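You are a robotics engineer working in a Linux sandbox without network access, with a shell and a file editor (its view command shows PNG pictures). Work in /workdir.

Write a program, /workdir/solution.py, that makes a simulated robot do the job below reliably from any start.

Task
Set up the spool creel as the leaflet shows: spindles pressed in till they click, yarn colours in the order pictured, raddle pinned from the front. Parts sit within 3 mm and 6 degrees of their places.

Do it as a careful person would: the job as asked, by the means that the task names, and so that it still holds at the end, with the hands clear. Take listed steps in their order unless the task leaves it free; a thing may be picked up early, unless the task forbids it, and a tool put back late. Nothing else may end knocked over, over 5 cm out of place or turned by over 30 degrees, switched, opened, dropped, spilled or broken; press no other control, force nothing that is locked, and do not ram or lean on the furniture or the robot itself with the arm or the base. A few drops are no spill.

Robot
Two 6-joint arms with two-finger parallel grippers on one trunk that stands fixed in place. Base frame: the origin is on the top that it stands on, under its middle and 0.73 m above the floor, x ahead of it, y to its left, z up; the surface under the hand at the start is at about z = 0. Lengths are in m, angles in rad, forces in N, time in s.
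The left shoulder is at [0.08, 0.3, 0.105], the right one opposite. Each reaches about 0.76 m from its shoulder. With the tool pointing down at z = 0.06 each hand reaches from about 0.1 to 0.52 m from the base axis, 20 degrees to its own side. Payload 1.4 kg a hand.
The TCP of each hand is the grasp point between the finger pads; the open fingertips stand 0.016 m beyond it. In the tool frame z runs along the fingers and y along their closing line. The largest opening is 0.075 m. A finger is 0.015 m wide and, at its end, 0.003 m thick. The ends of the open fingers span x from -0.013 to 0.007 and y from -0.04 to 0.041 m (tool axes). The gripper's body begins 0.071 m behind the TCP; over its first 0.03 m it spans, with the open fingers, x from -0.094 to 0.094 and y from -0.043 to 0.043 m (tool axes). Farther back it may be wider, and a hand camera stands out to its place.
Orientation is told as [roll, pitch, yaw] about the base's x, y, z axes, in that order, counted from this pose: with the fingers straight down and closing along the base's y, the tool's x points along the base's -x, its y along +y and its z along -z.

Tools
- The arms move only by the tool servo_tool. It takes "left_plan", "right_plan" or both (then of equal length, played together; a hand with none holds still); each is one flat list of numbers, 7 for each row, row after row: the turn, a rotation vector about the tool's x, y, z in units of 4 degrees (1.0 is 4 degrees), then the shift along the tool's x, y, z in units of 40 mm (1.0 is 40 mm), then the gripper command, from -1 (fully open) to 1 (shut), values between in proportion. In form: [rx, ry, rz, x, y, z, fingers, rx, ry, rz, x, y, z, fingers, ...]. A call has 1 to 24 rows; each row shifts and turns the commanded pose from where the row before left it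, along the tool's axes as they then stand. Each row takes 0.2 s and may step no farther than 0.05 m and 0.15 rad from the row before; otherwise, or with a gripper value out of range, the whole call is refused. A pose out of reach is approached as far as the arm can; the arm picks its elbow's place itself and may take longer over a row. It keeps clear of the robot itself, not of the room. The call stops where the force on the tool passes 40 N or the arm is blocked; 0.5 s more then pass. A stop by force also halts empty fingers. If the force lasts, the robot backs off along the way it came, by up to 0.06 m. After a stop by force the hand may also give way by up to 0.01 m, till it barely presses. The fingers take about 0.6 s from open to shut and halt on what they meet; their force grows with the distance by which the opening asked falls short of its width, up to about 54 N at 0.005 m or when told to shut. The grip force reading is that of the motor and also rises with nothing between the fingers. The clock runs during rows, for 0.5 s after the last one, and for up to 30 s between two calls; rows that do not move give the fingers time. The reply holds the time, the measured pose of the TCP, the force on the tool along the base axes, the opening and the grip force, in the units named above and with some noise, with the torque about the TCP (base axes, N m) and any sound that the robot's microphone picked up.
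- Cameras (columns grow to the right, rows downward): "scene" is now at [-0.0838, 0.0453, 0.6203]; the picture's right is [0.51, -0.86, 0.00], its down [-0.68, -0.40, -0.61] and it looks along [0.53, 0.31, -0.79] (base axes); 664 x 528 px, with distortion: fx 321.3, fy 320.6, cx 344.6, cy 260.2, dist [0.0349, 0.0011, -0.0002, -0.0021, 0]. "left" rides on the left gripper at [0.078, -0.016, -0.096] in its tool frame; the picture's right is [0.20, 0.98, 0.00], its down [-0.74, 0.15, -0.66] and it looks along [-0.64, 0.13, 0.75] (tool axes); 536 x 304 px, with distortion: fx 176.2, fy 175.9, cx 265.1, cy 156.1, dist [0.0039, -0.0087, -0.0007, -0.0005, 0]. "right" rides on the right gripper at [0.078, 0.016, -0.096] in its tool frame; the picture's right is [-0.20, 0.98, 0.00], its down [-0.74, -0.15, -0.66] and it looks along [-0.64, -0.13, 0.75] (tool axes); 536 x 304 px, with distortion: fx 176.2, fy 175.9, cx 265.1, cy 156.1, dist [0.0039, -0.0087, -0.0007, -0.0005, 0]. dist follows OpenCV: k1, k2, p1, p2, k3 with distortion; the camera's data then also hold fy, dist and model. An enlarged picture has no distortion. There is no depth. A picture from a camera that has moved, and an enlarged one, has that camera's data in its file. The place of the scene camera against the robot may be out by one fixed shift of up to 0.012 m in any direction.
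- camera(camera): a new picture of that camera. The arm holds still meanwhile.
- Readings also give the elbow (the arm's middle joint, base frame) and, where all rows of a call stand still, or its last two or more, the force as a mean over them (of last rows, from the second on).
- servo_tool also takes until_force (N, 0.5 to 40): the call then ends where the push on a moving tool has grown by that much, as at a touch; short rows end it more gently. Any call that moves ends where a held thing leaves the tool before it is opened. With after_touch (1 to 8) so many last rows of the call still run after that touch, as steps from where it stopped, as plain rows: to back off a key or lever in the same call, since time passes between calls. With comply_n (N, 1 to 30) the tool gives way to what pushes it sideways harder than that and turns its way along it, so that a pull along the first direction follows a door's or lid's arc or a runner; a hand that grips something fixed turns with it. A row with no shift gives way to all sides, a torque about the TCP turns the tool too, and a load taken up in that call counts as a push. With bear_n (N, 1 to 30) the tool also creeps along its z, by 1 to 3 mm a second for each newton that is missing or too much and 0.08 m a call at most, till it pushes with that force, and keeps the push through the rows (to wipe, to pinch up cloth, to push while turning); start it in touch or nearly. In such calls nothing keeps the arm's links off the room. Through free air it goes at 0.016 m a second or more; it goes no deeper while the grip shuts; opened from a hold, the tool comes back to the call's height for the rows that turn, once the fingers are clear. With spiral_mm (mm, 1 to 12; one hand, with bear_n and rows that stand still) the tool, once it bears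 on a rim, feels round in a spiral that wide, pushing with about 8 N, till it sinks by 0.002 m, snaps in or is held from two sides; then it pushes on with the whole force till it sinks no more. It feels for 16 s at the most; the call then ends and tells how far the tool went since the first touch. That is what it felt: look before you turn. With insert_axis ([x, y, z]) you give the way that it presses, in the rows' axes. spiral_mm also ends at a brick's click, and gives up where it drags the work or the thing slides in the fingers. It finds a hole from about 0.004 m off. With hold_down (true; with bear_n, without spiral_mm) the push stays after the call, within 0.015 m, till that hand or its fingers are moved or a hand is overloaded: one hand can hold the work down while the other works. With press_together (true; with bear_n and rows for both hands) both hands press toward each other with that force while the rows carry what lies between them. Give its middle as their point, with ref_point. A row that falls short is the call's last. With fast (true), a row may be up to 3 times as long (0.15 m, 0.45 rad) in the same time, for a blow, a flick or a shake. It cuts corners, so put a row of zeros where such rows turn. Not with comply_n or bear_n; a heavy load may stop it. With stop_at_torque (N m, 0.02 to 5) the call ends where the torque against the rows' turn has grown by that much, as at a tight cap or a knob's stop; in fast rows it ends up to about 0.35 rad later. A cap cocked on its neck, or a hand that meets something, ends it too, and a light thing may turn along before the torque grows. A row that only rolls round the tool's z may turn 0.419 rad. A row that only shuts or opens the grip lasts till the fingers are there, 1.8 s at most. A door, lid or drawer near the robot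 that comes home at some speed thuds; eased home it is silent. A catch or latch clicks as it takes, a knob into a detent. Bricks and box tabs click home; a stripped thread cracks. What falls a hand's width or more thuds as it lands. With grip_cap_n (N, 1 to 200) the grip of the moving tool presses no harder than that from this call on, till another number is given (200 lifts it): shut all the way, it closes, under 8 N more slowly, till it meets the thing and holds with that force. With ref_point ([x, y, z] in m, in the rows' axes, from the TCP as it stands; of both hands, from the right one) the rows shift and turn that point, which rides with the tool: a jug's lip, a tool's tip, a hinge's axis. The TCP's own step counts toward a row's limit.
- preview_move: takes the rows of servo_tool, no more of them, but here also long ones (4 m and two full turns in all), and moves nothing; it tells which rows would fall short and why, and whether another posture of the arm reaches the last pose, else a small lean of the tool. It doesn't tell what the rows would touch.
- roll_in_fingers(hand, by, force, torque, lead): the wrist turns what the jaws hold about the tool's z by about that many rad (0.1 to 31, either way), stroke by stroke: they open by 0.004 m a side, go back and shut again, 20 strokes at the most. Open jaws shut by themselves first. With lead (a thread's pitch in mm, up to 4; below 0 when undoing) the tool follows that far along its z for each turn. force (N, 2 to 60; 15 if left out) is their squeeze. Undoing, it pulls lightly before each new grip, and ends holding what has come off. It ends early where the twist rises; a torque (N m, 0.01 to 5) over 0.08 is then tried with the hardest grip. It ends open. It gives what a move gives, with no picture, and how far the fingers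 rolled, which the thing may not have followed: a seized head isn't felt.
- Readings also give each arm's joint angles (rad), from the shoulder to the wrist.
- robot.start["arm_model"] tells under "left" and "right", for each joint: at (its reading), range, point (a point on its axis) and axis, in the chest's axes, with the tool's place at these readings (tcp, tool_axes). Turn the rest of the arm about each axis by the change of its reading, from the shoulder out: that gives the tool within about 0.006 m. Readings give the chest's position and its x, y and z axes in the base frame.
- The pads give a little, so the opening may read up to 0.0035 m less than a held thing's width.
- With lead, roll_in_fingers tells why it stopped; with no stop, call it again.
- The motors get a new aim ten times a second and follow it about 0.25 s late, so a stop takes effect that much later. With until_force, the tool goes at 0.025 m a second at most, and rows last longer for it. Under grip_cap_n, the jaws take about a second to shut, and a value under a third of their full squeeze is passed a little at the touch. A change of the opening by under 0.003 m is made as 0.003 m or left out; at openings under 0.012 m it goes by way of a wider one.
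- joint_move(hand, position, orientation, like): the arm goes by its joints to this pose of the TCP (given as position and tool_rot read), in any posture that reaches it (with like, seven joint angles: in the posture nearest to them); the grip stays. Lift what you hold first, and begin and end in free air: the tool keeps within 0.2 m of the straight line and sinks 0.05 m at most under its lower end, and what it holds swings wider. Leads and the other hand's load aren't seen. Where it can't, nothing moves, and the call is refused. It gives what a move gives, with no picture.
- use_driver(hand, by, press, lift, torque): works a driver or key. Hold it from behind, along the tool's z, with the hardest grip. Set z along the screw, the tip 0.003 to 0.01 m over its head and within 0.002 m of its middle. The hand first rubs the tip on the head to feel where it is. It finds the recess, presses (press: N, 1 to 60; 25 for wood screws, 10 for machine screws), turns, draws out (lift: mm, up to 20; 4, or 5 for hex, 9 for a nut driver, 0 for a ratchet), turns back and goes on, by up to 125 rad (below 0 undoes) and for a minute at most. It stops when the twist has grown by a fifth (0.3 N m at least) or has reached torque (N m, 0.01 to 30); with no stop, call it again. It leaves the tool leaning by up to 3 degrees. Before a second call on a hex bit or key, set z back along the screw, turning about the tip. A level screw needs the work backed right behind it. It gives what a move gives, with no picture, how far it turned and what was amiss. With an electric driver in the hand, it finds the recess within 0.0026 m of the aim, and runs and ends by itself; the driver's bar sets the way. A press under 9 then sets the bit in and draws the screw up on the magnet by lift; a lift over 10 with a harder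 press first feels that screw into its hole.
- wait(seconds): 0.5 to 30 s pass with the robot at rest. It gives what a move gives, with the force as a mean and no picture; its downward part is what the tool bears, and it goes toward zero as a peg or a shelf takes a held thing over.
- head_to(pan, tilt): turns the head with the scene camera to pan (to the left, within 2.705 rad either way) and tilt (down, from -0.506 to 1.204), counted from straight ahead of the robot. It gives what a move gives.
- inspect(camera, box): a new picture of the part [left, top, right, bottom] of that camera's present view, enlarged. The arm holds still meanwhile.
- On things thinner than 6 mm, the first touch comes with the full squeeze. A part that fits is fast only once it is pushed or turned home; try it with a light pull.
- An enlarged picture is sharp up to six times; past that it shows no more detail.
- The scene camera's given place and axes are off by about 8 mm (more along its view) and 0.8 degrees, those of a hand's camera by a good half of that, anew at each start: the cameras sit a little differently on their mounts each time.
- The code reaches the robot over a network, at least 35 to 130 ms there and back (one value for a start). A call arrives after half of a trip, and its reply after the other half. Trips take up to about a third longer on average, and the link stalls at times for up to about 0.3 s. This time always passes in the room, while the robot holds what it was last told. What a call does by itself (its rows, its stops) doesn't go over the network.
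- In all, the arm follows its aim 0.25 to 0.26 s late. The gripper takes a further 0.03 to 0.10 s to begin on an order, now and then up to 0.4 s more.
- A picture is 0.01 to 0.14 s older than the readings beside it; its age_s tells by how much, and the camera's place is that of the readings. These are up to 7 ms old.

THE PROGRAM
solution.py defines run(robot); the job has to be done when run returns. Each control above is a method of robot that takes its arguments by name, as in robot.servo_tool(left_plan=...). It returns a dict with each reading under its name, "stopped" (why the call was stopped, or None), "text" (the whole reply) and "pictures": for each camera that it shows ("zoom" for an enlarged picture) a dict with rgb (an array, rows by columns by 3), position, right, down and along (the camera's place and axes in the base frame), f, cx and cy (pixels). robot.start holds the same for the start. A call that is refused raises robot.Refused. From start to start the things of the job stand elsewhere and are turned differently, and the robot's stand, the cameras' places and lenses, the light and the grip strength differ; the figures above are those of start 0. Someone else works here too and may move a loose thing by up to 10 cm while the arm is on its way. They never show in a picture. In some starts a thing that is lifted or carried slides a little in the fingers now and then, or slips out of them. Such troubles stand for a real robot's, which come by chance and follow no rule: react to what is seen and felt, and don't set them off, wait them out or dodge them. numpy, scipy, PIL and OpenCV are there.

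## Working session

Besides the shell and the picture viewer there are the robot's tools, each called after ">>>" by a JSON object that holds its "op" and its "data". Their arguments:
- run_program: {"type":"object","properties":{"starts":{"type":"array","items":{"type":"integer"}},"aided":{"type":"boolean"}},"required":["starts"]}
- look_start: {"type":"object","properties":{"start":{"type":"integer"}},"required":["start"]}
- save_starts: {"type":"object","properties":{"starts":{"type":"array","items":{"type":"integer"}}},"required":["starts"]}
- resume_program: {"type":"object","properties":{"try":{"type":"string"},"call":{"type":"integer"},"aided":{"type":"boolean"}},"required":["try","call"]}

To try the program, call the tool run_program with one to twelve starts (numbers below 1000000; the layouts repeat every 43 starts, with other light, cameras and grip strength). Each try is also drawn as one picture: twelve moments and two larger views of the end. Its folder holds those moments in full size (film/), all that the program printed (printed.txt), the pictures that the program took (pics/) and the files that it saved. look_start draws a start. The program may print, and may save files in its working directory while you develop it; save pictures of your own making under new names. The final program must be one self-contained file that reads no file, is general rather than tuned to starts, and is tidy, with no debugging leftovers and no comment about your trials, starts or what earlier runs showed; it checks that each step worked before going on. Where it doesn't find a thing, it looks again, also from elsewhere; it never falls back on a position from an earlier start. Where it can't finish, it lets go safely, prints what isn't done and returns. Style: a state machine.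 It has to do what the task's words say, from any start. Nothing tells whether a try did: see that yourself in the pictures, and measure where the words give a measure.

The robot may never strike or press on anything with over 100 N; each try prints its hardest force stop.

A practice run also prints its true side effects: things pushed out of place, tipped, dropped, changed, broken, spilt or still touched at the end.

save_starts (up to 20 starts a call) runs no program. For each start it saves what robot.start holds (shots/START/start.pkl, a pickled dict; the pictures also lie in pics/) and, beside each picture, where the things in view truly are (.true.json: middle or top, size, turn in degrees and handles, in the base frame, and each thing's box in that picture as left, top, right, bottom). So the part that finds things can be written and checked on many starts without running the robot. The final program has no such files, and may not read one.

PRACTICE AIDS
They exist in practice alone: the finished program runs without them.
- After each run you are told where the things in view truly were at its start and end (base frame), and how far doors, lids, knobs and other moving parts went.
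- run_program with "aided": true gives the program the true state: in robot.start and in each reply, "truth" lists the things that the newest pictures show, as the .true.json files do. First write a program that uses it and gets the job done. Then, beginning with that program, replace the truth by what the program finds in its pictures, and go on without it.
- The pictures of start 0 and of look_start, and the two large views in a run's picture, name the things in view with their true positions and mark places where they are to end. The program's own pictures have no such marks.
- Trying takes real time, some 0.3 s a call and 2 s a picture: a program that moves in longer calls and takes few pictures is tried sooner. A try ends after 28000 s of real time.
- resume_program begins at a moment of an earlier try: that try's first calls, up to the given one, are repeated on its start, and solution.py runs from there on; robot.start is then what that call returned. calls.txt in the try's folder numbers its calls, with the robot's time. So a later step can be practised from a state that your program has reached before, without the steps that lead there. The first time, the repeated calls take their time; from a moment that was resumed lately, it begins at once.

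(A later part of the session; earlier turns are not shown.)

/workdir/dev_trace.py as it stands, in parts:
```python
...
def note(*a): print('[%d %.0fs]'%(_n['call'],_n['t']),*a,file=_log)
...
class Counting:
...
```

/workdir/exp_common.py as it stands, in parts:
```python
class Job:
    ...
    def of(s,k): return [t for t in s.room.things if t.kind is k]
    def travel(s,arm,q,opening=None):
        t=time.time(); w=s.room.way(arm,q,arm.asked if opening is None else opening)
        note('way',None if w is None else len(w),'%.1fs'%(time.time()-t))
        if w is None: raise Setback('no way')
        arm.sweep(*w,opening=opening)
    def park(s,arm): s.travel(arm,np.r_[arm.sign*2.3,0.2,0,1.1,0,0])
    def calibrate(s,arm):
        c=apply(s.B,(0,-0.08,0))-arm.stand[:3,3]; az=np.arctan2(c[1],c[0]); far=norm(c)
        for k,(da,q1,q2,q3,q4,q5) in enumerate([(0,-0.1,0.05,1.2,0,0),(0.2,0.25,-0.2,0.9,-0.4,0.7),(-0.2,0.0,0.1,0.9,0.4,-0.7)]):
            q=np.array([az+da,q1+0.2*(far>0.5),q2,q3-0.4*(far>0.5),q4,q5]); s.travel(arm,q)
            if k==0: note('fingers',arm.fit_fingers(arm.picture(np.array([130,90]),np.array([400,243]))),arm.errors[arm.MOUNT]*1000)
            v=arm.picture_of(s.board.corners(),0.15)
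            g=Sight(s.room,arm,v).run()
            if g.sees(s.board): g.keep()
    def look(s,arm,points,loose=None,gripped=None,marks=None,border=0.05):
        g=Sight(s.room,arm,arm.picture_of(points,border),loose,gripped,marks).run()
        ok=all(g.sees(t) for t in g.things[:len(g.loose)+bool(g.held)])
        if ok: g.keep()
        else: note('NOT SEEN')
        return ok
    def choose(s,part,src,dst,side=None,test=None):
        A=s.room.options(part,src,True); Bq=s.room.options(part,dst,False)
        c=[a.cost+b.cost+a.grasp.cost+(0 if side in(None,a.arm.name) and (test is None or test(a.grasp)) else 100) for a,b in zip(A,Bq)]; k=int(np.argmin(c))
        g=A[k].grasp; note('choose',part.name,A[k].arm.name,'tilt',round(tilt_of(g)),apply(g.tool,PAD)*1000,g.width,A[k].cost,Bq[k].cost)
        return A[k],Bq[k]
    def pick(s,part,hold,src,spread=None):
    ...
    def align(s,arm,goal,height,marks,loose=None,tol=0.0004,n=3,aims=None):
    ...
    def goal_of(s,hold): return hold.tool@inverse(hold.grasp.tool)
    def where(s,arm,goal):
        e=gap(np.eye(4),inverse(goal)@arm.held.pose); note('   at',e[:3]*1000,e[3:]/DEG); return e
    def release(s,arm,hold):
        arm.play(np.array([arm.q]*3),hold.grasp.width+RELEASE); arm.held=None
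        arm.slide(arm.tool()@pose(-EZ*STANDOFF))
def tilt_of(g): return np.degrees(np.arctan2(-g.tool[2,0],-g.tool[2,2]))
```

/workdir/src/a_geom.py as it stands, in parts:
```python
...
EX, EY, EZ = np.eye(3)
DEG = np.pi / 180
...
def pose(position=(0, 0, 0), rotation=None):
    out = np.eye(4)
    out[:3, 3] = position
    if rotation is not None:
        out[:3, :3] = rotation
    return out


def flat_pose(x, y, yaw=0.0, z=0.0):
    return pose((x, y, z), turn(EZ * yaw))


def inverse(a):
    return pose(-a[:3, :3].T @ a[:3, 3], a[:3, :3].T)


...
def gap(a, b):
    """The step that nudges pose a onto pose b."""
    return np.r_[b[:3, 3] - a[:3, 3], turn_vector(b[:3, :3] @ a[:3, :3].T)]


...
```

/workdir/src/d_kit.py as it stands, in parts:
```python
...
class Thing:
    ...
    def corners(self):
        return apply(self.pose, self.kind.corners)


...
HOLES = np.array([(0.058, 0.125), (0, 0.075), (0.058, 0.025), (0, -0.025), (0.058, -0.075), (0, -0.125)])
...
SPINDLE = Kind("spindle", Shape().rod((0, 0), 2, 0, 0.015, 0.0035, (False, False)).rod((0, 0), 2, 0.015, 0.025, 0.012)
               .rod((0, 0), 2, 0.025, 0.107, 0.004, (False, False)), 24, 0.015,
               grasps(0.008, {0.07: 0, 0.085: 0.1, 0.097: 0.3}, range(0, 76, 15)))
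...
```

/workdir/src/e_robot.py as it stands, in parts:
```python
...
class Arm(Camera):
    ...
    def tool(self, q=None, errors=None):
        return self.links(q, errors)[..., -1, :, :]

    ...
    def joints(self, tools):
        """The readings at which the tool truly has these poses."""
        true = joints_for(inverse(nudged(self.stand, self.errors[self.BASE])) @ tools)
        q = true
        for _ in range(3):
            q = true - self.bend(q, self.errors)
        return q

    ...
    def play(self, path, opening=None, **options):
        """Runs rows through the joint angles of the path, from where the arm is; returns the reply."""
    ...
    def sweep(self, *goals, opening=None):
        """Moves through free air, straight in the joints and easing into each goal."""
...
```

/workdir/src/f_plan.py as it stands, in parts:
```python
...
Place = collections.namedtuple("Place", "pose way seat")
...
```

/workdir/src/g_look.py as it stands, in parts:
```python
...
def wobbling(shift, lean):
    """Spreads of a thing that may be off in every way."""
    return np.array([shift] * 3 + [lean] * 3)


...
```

```bash
cd /workdir && cat src/f_plan.py exp_common.py exp1.py dev_trace.py stub.py build.sh sh.py
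```

```text
# ----------------------------------------------------------------------------------------------
# Planning: how to hold a part, and ways that keep clear of everything
# ----------------------------------------------------------------------------------------------

FAR = 0.03
STANDOFF = 0.05
SLACK = 0.018
RELEASE = 0.008
MAST = Shape().rod((0, 0), 2, 0, 0.06, 0.06).rod((0, 0), 2, 0, 0.7, 0.032)
TUCKED = np.array([0, -0.25, 0.05, 1.3, 0, 0])

Place = collections.namedtuple("Place", "pose way seat")
Hold = collections.namedtuple("Hold", "arm grasp cost tool")


class Room:
    """Everything that an arm has to keep clear of."""

    def __init__(self, arms):
        self.arms, self.things, self.clutter = arms, [], None

    def clearance(self, arm, q, opening, load=None, skip=(), seats=()):
        """Least distance of the arm from anything, for each row of q. load is a kind and its grip.

        Things in skip are left out, and the load may touch its seats and the table that they are on.
        """
        links = arm.links(q)
        sets = [(5, finger_balls(opening)), (5, arm.balls)]
        if load:
            sets.append((5, np.c_[apply(load[1], load[0].balls[:, :3]), load[0].balls[:, 3]]))
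        sets += list(LINK_BALLS.items())
        points = np.concatenate([balls[:, :3] @ links[:, k, :3, :3].transpose(0, 2, 1) + links[:, k, None, :3, 3] for k, balls in sets], 1)
        radii = np.concatenate([balls[:, 3] for _, balls in sets])
        ends = np.cumsum([len(balls) for _, balls in sets])
        own = np.ones(len(radii), bool)
        own[ends[1]:ends[2]] = not load
        least = np.minimum(np.where(own | (not seats), points[..., 2] - radii, FAR).min(1), FAR)

        hand = ends[2 if load else 1]
        for k in (0, 1):
            local = (points[:, :hand] - links[:, k, None, :3, 3]) @ links[:, k, :3, :3]
            near = np.flatnonzero((norm(local[..., :2], -1) < 0.13).ravel())
            np.minimum.at(least, near // hand, LINKS[k].distance(local.reshape(-1, 3)[near]) - radii[near % hand])

        others = [(thing.kind.shape, thing.pose, thing in seats) for thing in self.things if thing not in skip]
        others += [(shape, link, False) for other in self.arms if other is not arm for shape, link in zip(LINKS, other.links())]
        flat, count = points.reshape(-1, 3), len(radii)
        for shape, placed, seat in others + [(MAST, np.eye(4), False)]:
            corners = apply(placed, shape.corners())
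            near = np.arange(len(flat))
            for axis in (1, 0, 2):
                values, reach = flat[near, axis], radii[near % count] + FAR
                near = near[(values > corners[:, axis].min() - reach) & (values < corners[:, axis].max() + reach)]
            near = near[own[near % count]] if seat else near
            if len(near):
                np.minimum.at(least, near // count, shape.distance(apply(inverse(placed), flat[near])) - radii[near % count])
        if self.clutter:
            least = np.minimum(least, (self.clutter.distance(flat).reshape(-1, count) - radii).min(1))
        return least

    def holds(self, arm, part, grasp, place, grip=None, opening=None):
        """Tool poses that hold the part at a place, one for each turn that looks alike, and their costs."""
        grip = inverse(grasp.tool) if grip is None else grip
        opening = grasp.width + RELEASE if opening is None else opening
        tools = place.pose @ part.kind.turns @ inverse(grip)
        backed = np.stack([tools @ pose(-EZ * STANDOFF * share) for share in (0, 0.3, 0.6, 1)], 1)
        lifted = np.stack([tools + pose(place.way * share) - np.eye(4) for share in (0, 0.3, 0.6, 1)], 1)
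        q = arm.joints(np.concatenate([backed, lifted], 1))
        room = joint_room(q).min(1)
        costs = np.full(len(tools), np.inf)
        good = (room > 0.04) & (np.nan_to_num(q[..., 2], nan=-9).min(1) > -1.05) & (np.abs(np.diff(q[:, :4], axis=1)).max((1, 2)) < 0.5)
        if good.any():
            empty = self.clearance(arm, q[good, :4].reshape(-1, 6), opening, skip=[part])
            laden = self.clearance(arm, q[good, 4:].reshape(-1, 6), grasp.width, (part.kind, grip), [part], place.seat)
            clear = np.minimum(empty, laden).reshape(-1, 4).min(1)
            at = q[good, 0]
            costs[good] = np.where(clear > 0.0015, 0.012 / (clear.clip(0) + 0.001), np.inf) + 0.06 / room[good].clip(0, 0.3) \
                + 0.15 * at[:, 5] ** 2 + 0.4 * at[:, 4] ** 2 + 0.5 * np.minimum(at[:, 2] + 0.3, 0) ** 2
        return tools, costs

    def options(self, part, place, picking):
        """The best hold of the part at a place, for each arm and grasp."""
        found = []
        for arm, grasp in itertools.product(self.arms, part.kind.grasps):
            tools, costs = self.holds(arm, part, grasp, place, opening=grasp.width + SLACK if picking else None)
            found.append(Hold(arm, grasp, costs.min(), tools[costs.argmin()]))
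        return found

    @staticmethod
    def raised(arm, q, height):
        """Joint angles with the tool so much higher, leaning outward as far as it needs to."""
        tool = shifted(arm.tool(q), EZ * height)
        across = np.array([np.sin(q[0]), -np.cos(q[0]), 0])
        found = arm.joints(np.array([nudged(tool, np.r_[0, 0, 0, across * lean]) for lean in np.arange(0, 1.2, 0.1)]))
        return next((row for row in found if joint_room(row) > 0.04), q)

    def way(self, arm, goal, opening):
        """Joint angles to pass through so as to reach the goal, or None."""
        start, load = arm.q, arm.held and (arm.held.kind, arm.grip)
        skip = [arm.held] if arm.held else []
        ends = np.array([start, goal])
        end_room, end_at = self.clearance(arm, ends, opening, load, skip), arm.tool(ends)[:, :3, 3]
        lowest = np.vstack([apply(arm.grip, arm.held.kind.corners) if load else np.zeros((0, 3)), [EZ * FINGERTIP]])

        def heights(q):
            tools = arm.tool(q)
            return (lowest @ tools[:, 2, :3].T + tools[:, 2, 3]).min(0)

        def judge(vias):
            legs = list(itertools.pairwise([start, *vias, goal]))
            lengths = [np.abs((b - a) * (0.5, 0.5, 0.4, 0.25, 0.2, 0.15)).sum() for a, b in legs]
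            q = np.vstack([np.linspace(a, b, int(length / 0.025) + 3) for (a, b), length in zip(legs, lengths)])
            away = arm.tool(q)[:, None, :3, 3] - end_at
            wanted = np.minimum(0.02, (end_room + 0.2 * norm(away, -1)).min(1) - 0.002)
            short = np.maximum(wanted - self.clearance(arm, q, opening, load, skip), 0)
            low = np.minimum(0.1, (heights(ends) + norm(away[..., :2], -1)).min(1) - 0.01) - heights(q)
            return sum(lengths) + 0.1 * len(vias) + 8 * max(low.max(), 0) + 30 * short.sum() + 5 * short.any(), not short.any(), vias

        def tucked(q):
            return np.r_[q[0], TUCKED[1:]]

        ups = [[self.raised(arm, q, height) for height in (0.05, 0.1, 0.15)] for q in ends]
        choices = [[]] + [[q] for q in ups[0] + ups[1]] + [[a, b] for a in ups[0] for b in ups[1]]
        choices += [[ups[0][k], tucked(start), tucked(goal), ups[1][k]] for k in (0, 1)]
        choices += [[ups[0][1], tucked((start + goal) / 2), ups[1][1]]]
        judged = [judge([])]
        if not judged[0][1] or judged[0][0] > 0.3:
            judged += [judge(vias) for vias in choices[1:]]
        random = np.random.default_rng(len(self.things))
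        for _ in range(250):
            judged.sort(key=lambda entry: entry[0])
            if judged[0][1]:
                return [*judged[0][2], goal]
            vias = np.array(judged[random.integers(min(4, len(judged)))][2] or [(start + goal) / 2])
            vias = vias + random.normal(0, random.choice((0.08, 0.25)), vias.shape) * (random.random((len(vias), 1)) < 0.6)
            judged.append(judge(list(np.clip(vias, JOINT_LOW + 0.2, JOINT_HIGH - 0.05))))
        return None
class Job:
    def __init__(s,robot):
        s.robot=robot; s.arms=[Arm(robot,'left'),Arm(robot,'right')]; s.room=Room(s.arms); s.head=Head(robot)
        s.B,s.room.things=true_things(START); s.board=s.of(BOARD)[0]
        leaf=Kind('leaflet',Shape().box((0,-.21,0),(0.05,.21,.27)))
        s.room.things.append(Thing(leaf,s.B@pose((0.205,-0.02,0),turn(EY*19*DEG))))
        s.fix=[t for t in s.room.things if t.kind in FIXTURES]
    def of(s,k): return [t for t in s.room.things if t.kind is k]
    def travel(s,arm,q,opening=None):
        t=time.time(); w=s.room.way(arm,q,arm.asked if opening is None else opening)
        note('way',None if w is None else len(w),'%.1fs'%(time.time()-t))
        if w is None: raise Setback('no way')
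        arm.sweep(*w,opening=opening)
    def park(s,arm): s.travel(arm,np.r_[arm.sign*2.3,0.2,0,1.1,0,0])
    def calibrate(s,arm):
        c=apply(s.B,(0,-0.08,0))-arm.stand[:3,3]; az=np.arctan2(c[1],c[0]); far=norm(c)
        for k,(da,q1,q2,q3,q4,q5) in enumerate([(0,-0.1,0.05,1.2,0,0),(0.2,0.25,-0.2,0.9,-0.4,0.7),(-0.2,0.0,0.1,0.9,0.4,-0.7)]):
            q=np.array([az+da,q1+0.2*(far>0.5),q2,q3-0.4*(far>0.5),q4,q5]); s.travel(arm,q)
            if k==0: note('fingers',arm.fit_fingers(arm.picture(np.array([130,90]),np.array([400,243]))),arm.errors[arm.MOUNT]*1000)
            v=arm.picture_of(s.board.corners(),0.15)
            g=Sight(s.room,arm,v).run()
            if g.sees(s.board): g.keep()
    def look(s,arm,points,loose=None,gripped=None,marks=None,border=0.05):
        g=Sight(s.room,arm,arm.picture_of(points,border),loose,gripped,marks).run()
        ok=all(g.sees(t) for t in g.things[:len(g.loose)+bool(g.held)])
        if ok: g.keep()
        else: note('NOT SEEN')
        return ok
    def choose(s,part,src,dst,side=None,test=None):
        A=s.room.options(part,src,True); Bq=s.room.options(part,dst,False)
        c=[a.cost+b.cost+a.grasp.cost+(0 if side in(None,a.arm.name) and (test is None or test(a.grasp)) else 100) for a,b in zip(A,Bq)]; k=int(np.argmin(c))
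        g=A[k].grasp; note('choose',part.name,A[k].arm.name,'tilt',round(tilt_of(g)),apply(g.tool,PAD)*1000,g.width,A[k].cost,Bq[k].cost)
        return A[k],Bq[k]
    def pick(s,part,hold,src,spread=None):
        arm=hold.arm; rel=inverse(part.pose)@hold.tool
        s.travel(arm,arm.joints(hold.tool@pose(-EZ*STANDOFF)),hold.grasp.width+SLACK)
        for back in (0.015,0):
            s.look(arm,part.corners(),{part:sliding(part,0.002,0.05) if spread is None else spread},border=0.12)
            arm.settle(part.pose@rel@pose(-EZ*back),within=0.001 if back else 0.0006)
        s.look(arm,part.corners(),{part:sliding(part,0.001,0.02) if spread is None else spread},border=0.12)
        arm.settle(part.pose@rel,within=0.0006)
        note('pre-close',gap(arm.tool(),part.pose@rel)*1000)
        arm.play(np.array([arm.q]*3),0,grip_cap_n=part.kind.squeeze)
        arm.held,arm.grip=part,inverse(rel)
        arm.slide(shifted(arm.tool(),src.way))
        s.look(arm,part.corners(),None,np.array([.002,.0005,.002,.01,.04,.01]))
        note('grip off',gap(inverse(rel),arm.grip)*1000)
    def align(s,arm,goal,height,marks,loose=None,tol=0.0004,n=3,aims=None):
        part=arm.held
        for k in range(n):
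            want=goal@pose(EZ*height)
            arm.settle(want@inverse(arm.grip),arm.grip[:3,3],within=tol)
            pts=np.vstack([part.corners() if aims is None else apply(part.pose,aims),goal[:3,3]])
            s.look(arm,pts,loose,np.array([.001,.0003,.001,.005,.015,.005]),marks,0.1)
            e=gap(np.eye(4),inverse(want)@part.pose)
            note('align h',height,'off',e[:3]*1000,e[3:]/DEG)
            if norm(e[:2])<1.5*tol: break
    def goal_of(s,hold): return hold.tool@inverse(hold.grasp.tool)
    def where(s,arm,goal):
        e=gap(np.eye(4),inverse(goal)@arm.held.pose); note('   at',e[:3]*1000,e[3:]/DEG); return e
    def release(s,arm,hold):
        arm.play(np.array([arm.q]*3),hold.grasp.width+RELEASE); arm.held=None
        arm.slide(arm.tool()@pose(-EZ*STANDOFF))
def tilt_of(g): return np.degrees(np.arctan2(-g.tool[2,0],-g.tool[2,2]))
def run(robot):
    j=Job(Counting(robot))
    for a in j.arms: a.sweep(np.array([0,-0.1,0.03,1.2,0,0]))
    L,R=j.arms
    j.park(R); j.calibrate(L)
    for k,(p,h) in enumerate(list(zip(j.of(SPINDLE),HOLES))[:3]):
        src=Place(p.pose,EZ*0.027,j.fix); dst=Place(j.B@flat_pose(*h,0,0.009),EZ*0.03,j.fix)
        a,b=j.choose(p,src,dst,'left')
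        j.pick(p,a,src); goal=j.goal_of(b)
        j.travel(L,L.joints(goal@pose(EZ*0.035)@inverse(L.grip)))
        j.align(L,goal,0.026,[j.board],n=1,tol=0.001)
        j.align(L,goal,0.018,[j.board])
        cmd=0
        for i in range(9):
            t=L.tool(); r=L.slide(shifted(t,-EZ*0.003),still=2); j.where(L,goal)
            if r['stopped'] or L.force[2]>30: break
        j.look(L,np.vstack([p.corners()]),None,np.array([.001,.0003,.001,.005,.015,.005]),[j.board],0.1); j.where(L,goal)
        print(r['text'] if k==0 else '')
        j.release(L,b)
        j.look(L,p.corners(),{p:wobbling(0.002,0.02)},None,[j.board]); e=gap(goal,p.pose); note('final',e[:3]*1000,e[3:]/DEG)
import sys, os, time, pickle
np.set_printoptions(precision=2,suppress=True,linewidth=200)
_log=open('out.txt','w',buffering=1); _n={'pic':0,'call':0,'t':0}
def note(*a): print('[%d %.0fs]'%(_n['call'],_n['t']),*a,file=_log)
def trace_call(arm,path,options,reply):
    _n['t']=reply['t']
    e=gap(tool_pose(path[-1]),arm.read)
    extra={k:v for k,v in reply.items() if not k.startswith(('left_','right_','chest','head')) and k not in('t','text','pictures','stopped') and 'allow' not in k}
    if options or reply['stopped'] or extra or VERBOSE:
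        note('  ',arm.name[0],len(path),'rows',options or '','err',e[:3]*1000,'%.1fdeg'%(norm(e[3:])/DEG),'F',arm.force,'w %.1f'%(arm.opening*1000),'g',reply[arm.name+'_grasp_force'],reply['stopped'] or '',extra or '')
def trace_sight(s,reach):
    v=s.view; im=cv2.resize(v.rgb,None,fx=1.5,fy=1.5,interpolation=cv2.INTER_CUBIC)
    for view,shape,P,h in s.scene(s.fit.x):
        pts,_=visible_edges(view,shape,P,h,600)
        for u in view.pixels(apply(P,pts)): cv2.circle(im,tuple((((u+.5)*1.5-.5)*16).astype(int).tolist()),12,(0,255,255),-1,cv2.LINE_AA,4)
    _n['pic']+=1; cv2.putText(im,str(_n['pic']),(4,18),0,0.6,(255,0,255),2); cv2.imwrite('fit%03d.jpg'%_n['pic'],im[:,:,::-1],[1,85])
    x=np.zeros(len(s.used)); x[s.used]=s.fit.x; x=x.reshape(-1,6)*np.r_[[1000]*3,[1/DEG]*3]
    note('   pic',_n['pic'],s.camera.name[0],'f%d r%d'%(v.f,reach),' '.join('%s %.2f/%d'%(t.kind.name.split()[-1],s.support[t],s.count[t]) for t in s.things if s.count[t]),'|',' '.join(str(r.round(1)) for r in x))
class Counting:
    def __init__(s,r): s._r=r; s.start=r.start; s.Refused=r.Refused
    def __getattr__(s,k):
        f=getattr(s._r,k)
        def g(**kw):
            _n['call']+=1; return f(**kw)
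        return g
VERBOSE=True
START=int(os.getcwd().split('start')[-1].split('_')[0]) if 'start' in os.getcwd() else 0
import json,pickle
def truth(s):
    T={}
    for c in ['scene','left','right']:
        for t in json.load(open(f'/workdir/shots/{s%43}/pics/000_{c}.true.json'))['things']: T[(t['name'],tuple(t['centre']))]=t
    return list(T.values())
def true_things(s):
    T=truth(s); s%=43
    pin=[t['centre'] for t in T if t['name']=='locking pin']
    bx=pin[0][0]+0.062; by=round((pin[0][1]+0.353-0.01)/0.05)*0.05+0.01 if len(pin)==2 or s!=99 else 0
    B=flat_pose(bx,by)
    out=[Thing(k,B@flat_pose(x,y)) for k,x,y in [(BOARD,0,0),(RACK,.055,-.3),(RACK,.125,-.3),(HOLDER,-.066,-.257),(BLOCK,-.058,-.38),(RESTS,.15,0)]]
    out+=[Thing(SPINDLE,B@flat_pose(x,y,0,0.003)) for x in (.055,.125) for y in (-.23,-.3,-.37)]
    out+=[Thing(PIN,B@pose((-0.037,y,0.0265),turn(EY*-87*DEG))) for y in (-.353,-.407)]
    for t in T:
        c=np.array(t['centre'])
        if 'warp' in t['name']: out.append(Thing(SPOOL,flat_pose(c[0],c[1]),t['name'].split()[0]))
        if 'raddle' in t['name']: out.append(Thing(RADDLE,flat_pose(c[0],c[1],(t['yaw']+90)*DEG,c[2]-0.025)))
        if 'post' in t['name'] and t['tilt']==0: out.append(Thing(POST,flat_pose(c[0],c[1],(t['yaw']+90)*DEG)))
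    return B,out
#!/bin/bash
# build.sh expN.py  -> dev solution with an experiment
cd /workdir
cat src/[a-g]_*.py dev_trace.py stub.py exp_common.py $1 > solution.py
python3 -m py_compile solution.py
import sys,glob,cv2,numpy as np
from tools import sheet
# sh.py RUN cols scale n1 n2 ...   (fit pictures)
d=sorted(glob.glob(f'/workdir/runs/{sys.argv[1]}*'))[-1] if sys.argv[1]!='-' else sorted(glob.glob('/workdir/runs/*'))[-1]
sheet([cv2.imread(f'{d}/fit{int(k):03d}.jpg')[:,:,::-1] for k in sys.argv[4:]],int(sys.argv[2]),'/workdir/view/a.png',float(sys.argv[3]))
```

View /workdir/start0/pics/000_scene.png

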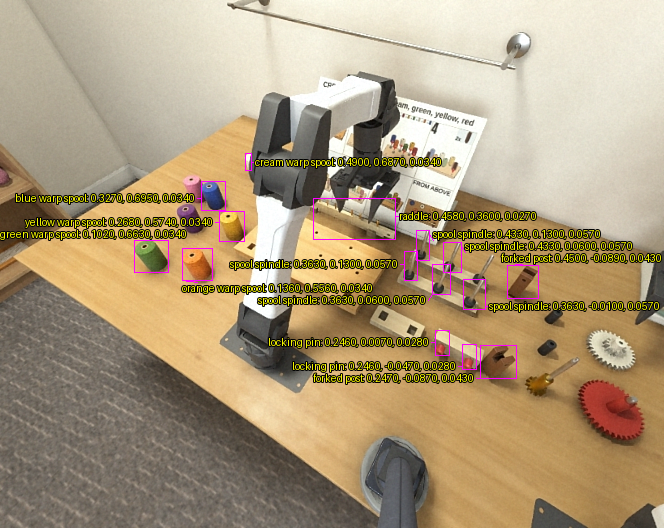

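```bash
cd /workdir && cat tools.py && cat fake.py && ls runs && cat runs/015*/out.txt | cut -c1-200 | head -90
```

```text
import numpy as np, cv2, json, pickle, glob
from scipy.spatial.transform import Rotation as Rot
np.set_printoptions(precision=4,suppress=True,linewidth=170)
def load(path):
    d=json.load(open(path.replace('.png','.json'))); d['rgb']=cv2.imread(path)[:,:,::-1].copy()
    for k in ['position','right','down','along']: d[k]=np.array(d[k])
    return d
def Rm(d): return np.array([d['right'],d['down'],d['along']]).T
def ray(d,u,v): return Rm(d)@np.array([(u-d['cx'])/d['f'],(v-d['cy'])/d.get('fy',d['f']),1])
def onz(d,u,v,z):
    r=ray(d,u,v); return d['position']+r*(z-d['position'][2])/r[2]
def sheet(ims,cols,path,scale=1):
    h=max(i.shape[0] for i in ims); w=max(i.shape[1] for i in ims)
    rows=(len(ims)+cols-1)//cols; o=np.zeros((rows*h,cols*w,3),np.uint8)
    for k,i in enumerate(ims): o[k//cols*h:k//cols*h+i.shape[0],k%cols*w:k%cols*w+i.shape[1]]=i
    if scale!=1: o=cv2.resize(o,None,fx=scale,fy=scale,interpolation=cv2.INTER_AREA if scale<1 else cv2.INTER_CUBIC)
    cv2.imwrite(path,o[:,:,::-1])
"""Kinematic stand-in for the robot, to catch plain coding errors: python3 fake.py START"""
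import sys,os,pickle,runpy,numpy as np
from scipy.spatial.transform import Rotation as Rot
s=int(sys.argv[1]); os.makedirs(f'/tmp/fake_start{s}',exist_ok=True); os.chdir(f'/tmp/fake_start{s}')
D=np.diag([-1.,1,-1])
class Robot:
    class Refused(Exception): pass
    def __init__(r): r.start=pickle.load(open(f'/workdir/shots/{s}/start.pkl','rb')); r.now={k:v for k,v in r.start.items() if k not in('pictures','arm_model')}
    def servo_tool(r,**kw):
        for side in('left','right'):
            if side+'_plan' in kw:
                rows=np.array(kw[side+'_plan']).reshape(-1,7); assert len(rows)<=24 and np.abs(rows[:,6]).max()<=1
                p=np.array(r.now[side+'_position']); R=Rot.from_euler('xyz',r.now[side+'_tool_rot']).as_matrix()@D
                for w in rows: p=p+R@w[3:6]*.04; R=R@Rot.from_rotvec(np.radians(w[:3]*4)).as_matrix()
                r.now[side+'_position']=list(p); r.now[side+'_tool_rot']=list(Rot.from_matrix(R@D).as_euler('xyz')); r.now[side+'_opening']=(1-rows[-1,6])*.0375
        return dict(r.now)
    def wait(r,**kw): return dict(r.now)
    head_to=wait
    def camera(r,camera): return {'pictures':r.start['pictures']}
    def inspect(r,camera,box):
        d=dict(r.start['pictures'][camera]); k=d['rgb'].shape[1]/(box[2]-box[0]); d.update(f=d['f']*k,cx=(d['cx']-box[0])*k,cy=(d['cy']-box[1])*k,rgb=d['rgb']*0+100)
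        return {'pictures':{'zoom':d}}
runpy.run_path('/workdir/solution.py')['run'](Robot())
002_start1
005_start0
006_start0
007_start0
008_start0
009_start15
009_start25
009_start35
010_start0
010_start13
010_start2
010_start36
010_start39
010_start40
010_start5
010_start9
011_start35
011_start78
012_start0
013_start0
014_start0
015_start0
016_start0
017_start0
017_start22
018_start0
[1 2s]    l 6 rows  err [-0.65 -0.5   0.16] 1.1deg F [ 3.9 -0.6  4.2] w 75.1 g 0.0  {"left joints allow a turn about the tool's z of": [2.094, -2.094]}
[2 4s]    r 6 rows  err [-0.95  0.7  -0.74] 1.1deg F [4.4 1.4 3.6] w 75.1 g 0.0  {"right joints allow a turn about the tool's z of": [2.094, -2.094]}
[2 4s] way 1 0.1s
[3 9s]    r 29 rows  err [ 55.62 -37.47   4.56] 11.2deg F [0.5 0.6 2.3] w 75.1 g 0.0  {"right joints allow a turn about the tool's z of": [2.094, -2.094]}
[4 10s]    r 29 rows  err [ 2.82 -0.27 -3.14] 0.5deg F [ 3.9  4.6 -3.2] w 75.1 g 0.0  {"right joints allow a turn about the tool's z of": [2.094, -2.094]}
[4 10s] way 1 0.0s
[5 12s]    l 2 rows  err [-2.07 -0.03 -1.81] 0.4deg F [ 4.6 -0.1  4.1] w 75.1 g 0.1  {"left joints allow a turn about the tool's z of": [2.094, -2.094]}
[6 12s] fingers True [-2.23 -1.89  3.91 -3.26  0.54  2.83]
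[7 12s]    pic 1 l f193 r68 base 0.91/208 rack 0.70/107 rack 0.57/135 rests 0.31/69 | [ 0.2  3.6  4.1 -0.8  3.6 -1.3]
[7 12s] way 1 0.1s
[8 14s]    l 9 rows  err [0.04 0.71 2.84] 0.9deg F [-6.6 -2.6 -4.2] w 75.1 g 0.0  {"left joints allow a turn about the tool's z of": [1.222, -2.793]}
[9 14s]    pic 2 l f152 r17 rack 0.58/51 rack 0.77/147 | [ 1.8 -1.4  0.2 -0.1  0.6 -0.1]
[9 14s] way 1 0.1s
[10 18s]    l 15 rows  err [-0.81 -0.61 -3.14] 2.3deg F [ 4.7 -0.9  1.9] w 75.1 g 0.0  {"left joints allow a turn about the tool's z of": [2.793, -1.396]}
[11 18s]    pic 3 l f283 r18 base 0.93/151 rests 0.69/112 | [ 0.8  1.2 -2.2  0.8  1.   0. ]
[11 18s] choose spindle left tilt 45 [ 0.  0. 70.] 0.008 0.5873450868629667 0.5871038290607288
[11 18s] way 2 0.1s
[12 22s]    l 12 rows  err [0.95 0.3  0.07] 2.1deg F [ 3.2 -0.5  3. ] w 25.7 g 0.1  {"left joints allow a turn about the tool's z of": [2.094, -2.094]}
[13 23s]    l 5 rows  err [ 0.52 -2.79  0.33] 0.6deg F [-0.6  0.2  2.6] w 25.7 g 0.1  {"left joints allow a turn about the tool's z of": [2.094, -2.094]}
[14 23s]    pic 4 l f314 r39 spindle 0.79/142 base 0.96/41 rack 0.76/221 rack 0.74/186 rests 0.67/33 | [ 0.9  4.6 -5.3  0.4 -0.4 -0.3] [ 1.  -0.6  0.   0.   0.   0. ]
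[15 24s]    l 3 rows  err [-0.25  1.74 -0.42] 1.1deg F [-0.1  1.2  0.7] w 25.7 g 0.1  {"left joints allow a turn about the tool's z of": [2.094, -2.094]}
[16 25s]    l 1 rows  err [ 2.31 -1.27  1.66] 0.7deg F [-3.7  4.1 -2.2] w 25.7 g 0.1  {"left joints allow a turn about the tool's z of": [2.094, -2.094]}
[17 26s]    l 1 rows  err [ 3.   -1.1   2.17] 0.6deg F [-4.   3.2 -3.1] w 25.7 g 0.1  {"left joints allow a turn about the tool's z of": [2.094, -2.094]}
[18 27s]    l 1 rows  err [ 0.39  0.08 -1.22] 0.2deg F [ 4.4 -1.7  0.7] w 25.7 g 0.1  {"left joints allow a turn about the tool's z of": [2.094, -2.094]}
[19 27s]    pic 5 l f274 r13 spindle 0.73/142 base 0.85/63 rack 0.80/210 rack 0.75/171 rests 0.71/24 | [ 0.4  0.7 -0.2  0.1 -0.2  0.1] [-0. -0.  0.  0.  0.  0.]
[20 28s]    l 2 rows  err [-4.56  2.92 -2.22] 1.3deg F [-4.6  3.4 -2.1] w 25.7 g 0.0  {"left joints allow a turn about the tool's z of": [2.094, -2.094]}
[21 29s]    l 1 rows  err [ 0.91 -0.51  0.76] 0.3deg F [-4.3  3.2 -1.4] w 25.7 g 0.1  {"left joints allow a turn about the tool's z of": [2.094, -2.094]}
[22 29s]    l 1 rows  err [1.7  0.37 0.85] 0.3deg F [ 3.6 -2.1  0.8] w 25.7 g 0.0  {"left joints allow a turn about the tool's z of": [2.094, -2.094]}
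[23 30s]    l 1 rows  err [-1.31  0.24 -1.24] 0.2deg F [ 4.8 -2.2  0. ] w 25.7 g 0.0  {"left joints allow a turn about the tool's z of": [2.094, -2.094]}
[24 30s]    pic 6 l f255 r9 spindle 0.74/123 base 0.83/63 rack 0.80/210 rack 0.64/171 rests 0.65/22 | [ 0.4  0.2 -0.3  0.  -0.1  0.1] [ 0.6 -0.2  0.   0.   0.   0. ]
[25 31s]    l 1 rows  err [-0.35  1.04 -0.95] 0.4deg F [-3.   1.8 -3.1] w 25.7 g 0.1  {"left joints allow a turn about the tool's z of": [2.094, -2.094]}
[26 32s]    l 1 rows  err [ 2.53 -1.88  3.25] 1.0deg F [-4.3  2.9 -2.3] w 25.7 g 0.0  {"left joints allow a turn about the tool's z of": [2.094, -2.094]}
[27 32s]    l 1 rows  err [ 1.11 -2.12  2.06] 0.7deg F [-1.3  1.5  2. ] w 25.7 g 0.1  {"left joints allow a turn about the tool's z of": [2.094, -2.094]}
[28 33s]    l 1 rows  err [-0.81 -0.95 -1.14] 0.4deg F [-3.7  4.  -1.7] w 25.7 g 0.0  {"left joints allow a turn about the tool's z of": [2.094, -2.094]}
[28 33s] pre-close [ 0.86  0.91  1.06 -1.3  -6.85  1.72]
[29 35s]    l 3 rows {'grip_cap_n': 200} err [-0.4  1.1 -0.8] 0.3deg F [-1.5  1.3 -1. ] w 7.0 g 53.9  {"left joints allow a turn about the tool's z of": [2.094, -2.094]}
[30 36s]    l 3 rows  err [ 0.16 -0.05 -2.88] 0.1deg F [ 0.8  0.8 -5.3] w 7.0 g 53.7  {"left joints allow a turn about the tool's z of": [2.094, -2.094]}
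[31 36s]    pic 7 l f288 r12 spindle 0.68/99 base 0.74/37 rack 0.77/144 rack 0.77/164 | [-0.7  0.3 -0.3  0.1  0.1 -0. ] [-0.7  0.2 -1.  -0.1 -1.   0.1]
[31 36s] grip off [ -1.63   0.38  -0.11  -2.22 -17.77   2.18]
[31 36s] way 3 0.1s
[32 38s]    l 5 rows  err [1.11 0.18 1.49] 0.4deg F [ 0.   0.8 -3.8] w 7.0 g 53.8  {"left joints allow a turn about the tool's z of": [2.094, -2.094]}
[33 41s]    l 15 rows  err [-3.82  1.21  3.73] 1.6deg F [-0.9 -3.1 -0.8] w 7.0 g 54.2  {"left joints allow a turn about the tool's z of": [1.571, -2.793]}
[34 42s]    l 3 rows  err [-4.35 -3.69 -3.33] 1.1deg F [-1.2 -0.4  2.5] w 7.0 g 53.9  {"left joints allow a turn about the tool's z of": [1.396, -2.793]}
[35 43s]    l 1 rows  err [ 0.7  -0.44  1.05] 0.5deg F [ 0.4 -0.4  3. ] w 7.0 g 53.8  {"left joints allow a turn about the tool's z of": [1.396, -2.618]}
[36 44s]    l 1 rows  err [2.8  2.16 1.25] 0.8deg F [-3.5 -4.3 -2.4] w 7.0 g 53.9  {"left joints allow a turn about the tool's z of": [1.396, -2.793]}
[37 45s]    l 1 rows  err [2.1  1.16 0.85] 0.4deg F [-1.4 -3.  -3.9] w 7.0 g 54.1  {"left joints allow a turn about the tool's z of": [1.396, -2.793]}
[38 46s]    l 1 rows  err [-0.29  0.66 -0.54] 0.2deg F [-1.7 -4.  -4.1] w 7.0 g 53.6  {"left joints allow a turn about the tool's z of": [1.396, -2.793]}
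[39 46s]    pic 8 l f240 r8 spindle 0.81/99 base 0.86/80 | [ 2.  -2.1  0.7 -0.7 -0.3  0.4] [-0.  -0.1  0.4  0.1 -0.2 -0.1]
[39 46s] align h 0.026 off [ 0.96 -2.99  0.46] [-1.03  0.16  0.27]
[40 46s]    l 1 rows  err [-1.25 -3.49  0.54] 1.0deg F [ 1.1 -0.5  3.1] w 7.0 g 53.9  {"left joints allow a turn about the tool's z of": [1.396, -2.793]}
[41 47s]    l 1 rows  err [-0.07  0.01 -0.1 ] 0.3deg F [-2.5 -3.2 -0.3] w 7.0 g 54.1  {"left joints allow a turn about the tool's z of": [1.396, -2.793]}
[42 48s]    l 1 rows  err [ 0.22  0.53 -0.62] 0.4deg F [1.8 0.8 1.5] w 7.0 g 54.1  {"left joints allow a turn about the tool's z of": [1.396, -2.793]}
[43 49s]    l 1 rows  err [-0.59  1.43 -1.23] 0.3deg F [5.6 4.4 0.3] w 7.0 g 53.9  {"left joints allow a turn about the tool's z of": [1.396, -2.793]}
[44 49s]    pic 9 l f254 r8 spindle 0.76/99 base 0.89/80 | [-0.   0.  -0.  -0.   0.1  0.1] [-0.   0.   0.2  0.  -0.2 -0. ]
[44 49s] align h 0.018 off [ 0.67  1.76 -1.58] [ 0.14 -0.28 -0.03]
[45 50s]    l 1 rows  err [1.26 0.42 0.46] 0.7deg F [-2.3 -0.7 -3.2] w 7.0 g 54.1  {"left joints allow a turn about the tool's z of": [1.396, -2.793]}
[46 50s]    l 1 rows  err [0.65 1.22 0.45] 0.6deg F [ 0.3  0.2 -3.1] w 7.0 g 54.2  {"left joints allow a turn about the tool's z of": [1.396, -2.793]}
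[47 51s]    l 1 rows  err [ 1.25 -0.08  0.25] 0.3deg F [-1.9 -1.6 -3.5] w 7.0 g 54.3  {"left joints allow a turn about the tool's z of": [1.396, -2.793]}
[48 52s]    l 1 rows  err [-0.15  0.53  0.74] 0.2deg F [-3.2 -3.7 -3. ] w 7.0 g 53.8  {"left joints allow a turn about the tool's z of": [1.396, -2.793]}
[49 52s]    pic 10 l f251 r8 spindle 0.77/99 base 0.83/77 | [-0.   0.1  0.4  0.  -0.1  0.1] [ 0.   0.   0.1  0.  -0.2 -0. ]
[49 52s] align h 0.018 off [0.53 0.59 1.17] [-0.16 -0.17  0.31]
[50 53s]    l 1 rows  err [ 0.14 -0.78  1.09] 0.3deg F [-3.  -1.6 -2.1] w 7.0 g 54.1  {"left joints allow a turn about the tool's z of": [1.396, -2.793]}
[51 54s]    l 1 rows  err [-0.47  0.02 -0.42] 0.5deg F [-2.3 -2.8 -0.1] w 7.0 g 53.8  {"left joints allow a turn about the tool's z of": [1.396, -2.793]}
[52 54s]    l 1 rows  err [-1.87 -2.38 -2.94] 0.8deg F [2.3 3.  0. ] w 7.0 g 54.7  {"left joints allow a turn about the tool's z of": [1.396, -2.793]}
[53 55s]    l 1 rows  err [0.62 0.61 1.33] 0.1deg F [-2.5 -2.2 -2.2] w 7.0 g 54.4  {"left joints allow a turn about the tool's z of": [1.396, -2.793]}
[54 55s]    pic 11 l f249 r8 spindle 0.76/99 base 0.85/80 | [-0.4  0.1  0.1 -0.   0.   0.1] [ 0.   0.   0.1 -0.  -0.1  0. ]
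[54 55s] align h 0.018 off [0.93 0.76 1.24] [-0.06 -0.14  0.11]
[55 57s]    l 3 rows  err [-0.64 -0.34  0.67] 0.2deg F [0.4 0.3 2.4] w 7.0 g 53.9  {"left joints allow a turn about the tool's z of": [1.396, -2.793]}
[55 57s]    at [ 0.03  0.72 16.95] [-0.08 -0.    0.03]
[56 58s]    l 3 rows  err [-0.44 -0.14  0.27] 0.0deg F [-1.1 -1.1  6. ] w 7.0 g 53.9  {"left joints allow a turn about the tool's z of": [1.396, -2.793]}
[56 58s]    at [-0.43  0.8  14.21] [-0.08  0.    0.02]
[57 59s]    l 3 rows  err [0.36 0.16 2.57] 0.5deg F [-2.   1.2 11.8] w 7.0 g 54.1  {"left joints allow a turn about the tool's z of": [1.396, -2.793]}
[57 59s]    at [ 0.63  0.5  13.74] [-0.28 -0.48  0.  ]
[58 60s]    l 3 rows  err [ 1.96  0.36 -0.83] 0.5deg F [-0.3  0.9  3.8] w 7.0 g 53.4  {"left joints allow a turn about the tool's z of": [1.396, -2.793]}
[58 60s]    at [ 2.82 -0.63  9.93] [-0.65 -0.74 -0.31]
[59 61s]    l 3 rows  err [-0.14 -0.34  0.27] 0.1deg F [ 0.2 -0.5  2.5] w 7.0 g 53.8  {"left joints allow a turn about the tool's z of": [1.396, -2.793]}
[59 61s]    at [ 2.52 -0.88  7.21] [-0.66 -0.74 -0.42]
[60 62s]    l 3 rows  err [-0.24  0.56  0.07] 0.0deg F [ 0.  -0.4  3.2] w 7.0 g 53.6  {"left joints allow a turn about the tool's z of": [1.396, -2.793]}
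[60 62s]    at [ 2.59 -0.32  4.28] [-0.67 -0.74 -0.43]
[61 64s]    l 3 rows  err [-0.04  0.46 -0.12] 0.2deg F [-0.1 -0.5  3.4] w 7.0 g 53.9  {"left joints allow a turn about the tool's z of": [1.396, -2.793]}
[61 64s]    at [2.51 0.08 1.17] [-0.68 -0.52 -0.33]
[62 65s]    l 3 rows  err [ 0.96 -1.54  1.48] 0.5deg F [-2.2  0.1 10.1] w 7.0 g 54.4  {"left joints allow a turn about the tool's z of": [1.396, -2.793]}
[62 65s]    at [ 3.   -1.66 -0.42] [-0.66 -0.87 -0.64]
[63 66s]    l 3 rows  err [-0.25 -0.24  1.78] 0.1deg F [-5.  -0.1 15.3] w 7.0 g 54.2  {"left joints allow a turn about the tool's z of": [1.396, -2.793]}
[63 66s]    at [ 2.65 -1.84 -1.61] [-0.73 -0.83 -0.66]
[64 66s]    pic 12 l f265 r8 spindle 0.76/80 base 0.77/74 | [ 1.   0.4  1.6  0.1 -0.3  0. ] [-0.   0.   0.   0.   0.1 -0. ]
[64 66s]    at [ 4.17 -1.9   0.68] [-0.73 -1.11 -0.61]
[65 67s]    l 3 rows  err [-1.5  1.5 -4.8] 0.7deg F [-0.2  0.5  3.3] w 15.9 g 0.1  {"left joints allow a turn about the tool's z of": [1.396, -2.793]}
[66 69s]    l 5 rows  err [ 2.32  5.16 -0.81] 1.3deg F [ 0.8 -0.8 -4.2] w 15.9 g 0.0  {"left joints allow a turn about the tool's z of": [1.396, -2.793]}
[67 69s]    pic 13 l f371 r20 spindle 0.65/100 base 0.89/76 | [-0.4 -1.1 -0.9 -0.3  0.3  0. ] [-1.4 -2.2 -3.9  0.3  0.2  0. ]
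```

```bash
cd /workdir && cat exp2.py && python3 - <<'E'
import re
s=open('dev_trace.py').read()
s=s.replace("and 'allow' not in k}","and 'allow' not in k}")
print(s.count("allow"))
E
cat > exp3.py <<'E'
def press(arm,down,force,spiral,rows=3,**kw):
    ax=arm.tool()[:3,:3].T@down
    r=arm.play(np.array([arm.q]*rows),bear_n=force,spiral_mm=spiral,insert_axis=[float(v) for v in ax],**kw)
    note('TEXT',[l for l in r['text'].split('\n') if not l.startswith(('left','right','chest','head','t:'))])
    return r
def run(robot):
    j=Job(Counting(robot))
    for a in j.arms: a.sweep(np.array([0,-0.1,0.03,1.2,0,0]))
    L,R=j.arms
    j.park(R); j.calibrate(L)
    for k,(p,h) in enumerate(list(zip(j.of(SPINDLE),HOLES))[:6]):
        src=Place(p.pose,EZ*0.027,j.fix); dst=Place(j.B@flat_pose(*h,0,0.009),EZ*0.03,j.fix)
        a,b=j.choose(p,src,dst,'left',lambda g: abs(tilt_of(g)-[45,30,15,0,30,15][k])<1)
        j.pick(p,a,src); goal=j.goal_of(b)
        j.travel(L,L.joints(goal@pose(EZ*0.035)@inverse(L.grip)))
        j.align(L,goal,0.026,[j.board],n=1,tol=0.001)
        j.align(L,goal,0.019,[j.board],n=1,tol=0.001)
        j.where(L,goal)
        r=press(L,-EZ,28,4); j.where(L,goal)
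        if k==0: print(r['text'])
        j.look(L,np.vstack([p.corners()]),None,np.array([.001,.0003,.001,.005,.015,.005]),[j.board],0.1); j.where(L,goal)
        j.release(L,b)
        j.look(L,p.corners(),{p:wobbling(0.002,0.02)},None,[j.board]); e=gap(goal,p.pose); note('final',e[:3]*1000,e[3:]/DEG)
E
sed -i 's/^VERBOSE=True/VERBOSE=False/' dev_trace.py; ./build.sh exp3.py && python3 fake.py 0 2>&1 | tail -3
```

```text
def run(robot):
    j=Job(Counting(robot)); L,R=j.arms
    L.sweep(np.array([0,-0.1,0.03,1.2,0,0]))
    q=np.array([0,-0.05,0.4,0.7,0,0]); L.sweep(q)
    def row(dq,**kw):
        st=inverse(tool_pose(q))@tool_pose(q+dq)
        r=robot.servo_tool(left_plan=[*map(float,turn_vector(st[:3,:3])/(4*DEG)),*map(float,st[:3,3]/0.04),-1],**kw); L.take(r); return r
    for jn,step in [(0,1),(1,1),(2,1),(3,3),(4,3)]:
        for sg in (1,-1):
            out=[]; oth=[]; F=[]
            for k in range(16):
                b=L.q; row(sg*step*0.001*np.eye(6)[jn]); d=(L.q-b)*1000; out.append(d[jn]); oth.append(np.abs(np.delete(d,[jn,3,4,5])).max()); F.append(L.force[[1,2,0,0,1][jn]])
            note(jn,sg*step,np.array(out).round(1),'\n    other',np.array(oth).round(1),'\n    F',np.array(F))
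1
chest position: [0.0002, 0.0, 0.1051]
chest axes: [[1.0, 0.0, 0.0], [0.0, 1.0, 0.0], [0.0, 0.0, 1.0]]
head pan, tilt: [0.538, 0.913]
```

>>> {"op": "run_program", "data": {"starts": [0]}}

```text
start 0: the program ran to its end; ended at 297 s after 229 calls; force stops 0; side effects: none; picture: runs/019_start0/film.png
truly, at the start (base frame, m): blue warp spool middle [0.327, 0.695, 0.034], turned -92.0 degrees; orange warp spool middle [0.136, 0.556, 0.034], turned -98.0 degrees; cream warp spool middle [0.49, 0.687, 0.034], turned -93.0 degrees; green warp spool middle [0.102, 0.663, 0.034], turned 119.0 degrees; yellow warp spool middle [0.268, 0.574, 0.034], turned -91.0 degrees; red warp spool middle [0.506, 0.609, 0.034], turned 124.0 degrees; forked post middle [0.45, -0.089, 0.043], turned 79.0 degrees; forked post middle [0.247, -0.087, 0.043], turned 136.0 degrees; raddle middle [0.458, 0.36, 0.027], turned -90.0 degrees; locking pin middle [0.246, 0.007, 0.028], turned -90.0 degrees; locking pin middle [0.246, -0.047, 0.028], turned -90.0 degrees; spool spindle middle [0.363, 0.13, 0.057], turned -90.0 degrees; spool spindle middle [0.363, 0.06, 0.057], turned -90.0 degrees; spool spindle middle [0.363, -0.01, 0.057], turned -90.0 degrees; spool spindle middle [0.433, 0.13, 0.057], turned -90.0 degrees; spool spindle middle [0.433, 0.06, 0.057], turned -90.0 degrees
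truly, at the end (base frame, m): blue warp spool middle [0.327, 0.695, 0.034], turned -92.0 degrees; cream warp spool middle [0.49, 0.687, 0.034], turned -93.0 degrees; green warp spool middle [0.102, 0.663, 0.034], turned 119.0 degrees; yellow warp spool middle [0.268, 0.574, 0.034], turned -91.0 degrees; red warp spool middle [0.506, 0.609, 0.034], turned 124.0 degrees; forked post middle [0.45, -0.089, 0.043], turned 79.0 degrees; forked post middle [0.247, -0.087, 0.043], turned 136.0 degrees; raddle middle [0.458, 0.36, 0.027], turned -90.0 degrees; locking pin middle [0.246, 0.007, 0.028], turned -90.0 degrees; locking pin middle [0.246, -0.047, 0.028], turned -90.0 degrees; spool spindle middle [0.366, 0.485, 0.063], turned -59.0 degrees; spool spindle middle [0.381, 0.429, 0.031], turned -97.0 degrees; spool spindle middle [0.366, 0.385, 0.064], turned -80.0 degrees; spool spindle middle [0.308, 0.335, 0.064], turned -104.0 degrees; spool spindle middle [0.366, 0.285, 0.063], turned -105.0 degrees; spool spindle middle [0.308, 0.235, 0.063], turned -105.0 degrees
t: 51.3
left_position: [0.3647, 0.4965, 0.0844]
left_tool_rot: [0.049, -0.857, -0.037]
left_contact_force: [-12.0, -4.9, 11.2]
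left_mean force: [-3.95, -1.77, 10.58]
left_wrist_torque: [0.16, -0.11, -0.01]
left_opening: 0.0067
left_grasp_force: 54.6
left_joint angles: [-0.745, -0.087, 0.0, 2.244, 0.267, 1.051, -0.56]
left_elbow: [0.0582, 0.2978, 0.3679]
right_position: [-0.1689, -0.5588, 0.1284]
right_tool_rot: [0.009, -0.272, -2.3]
right_contact_force: [-0.2, 0.0, -0.2]
right_mean force: [0.55, 0.46, 0.07]
right_wrist_torque: [0.02, 0.01, 0.05]
right_opening: 0.0751
right_grasp_force: 0.1
right_joint angles: [-2.3, 0.195, 0.0, 1.587, 1.087, 1.562, 0.002]
right_elbow: [0.013, -0.3529, 0.3639]
left joints allow a turn about the tool's z of: [1.396, -2.793]
the left tool went since the first touch: [0.0021, -0.0005, -0.015]
chest position: [0.0002, 0.0, 0.1051]
chest axes: [[1.0, 0.0, 0.0002], [0.0, 1.0, 0.0002], [-0.0002, -0.0002, 1.0]]
head pan, tilt: [0.538, 0.913]
heard: snap
stopped in row 3 (left hand): it sank and bears again, or is held from two sides; the commanded pose is now the measured one
```

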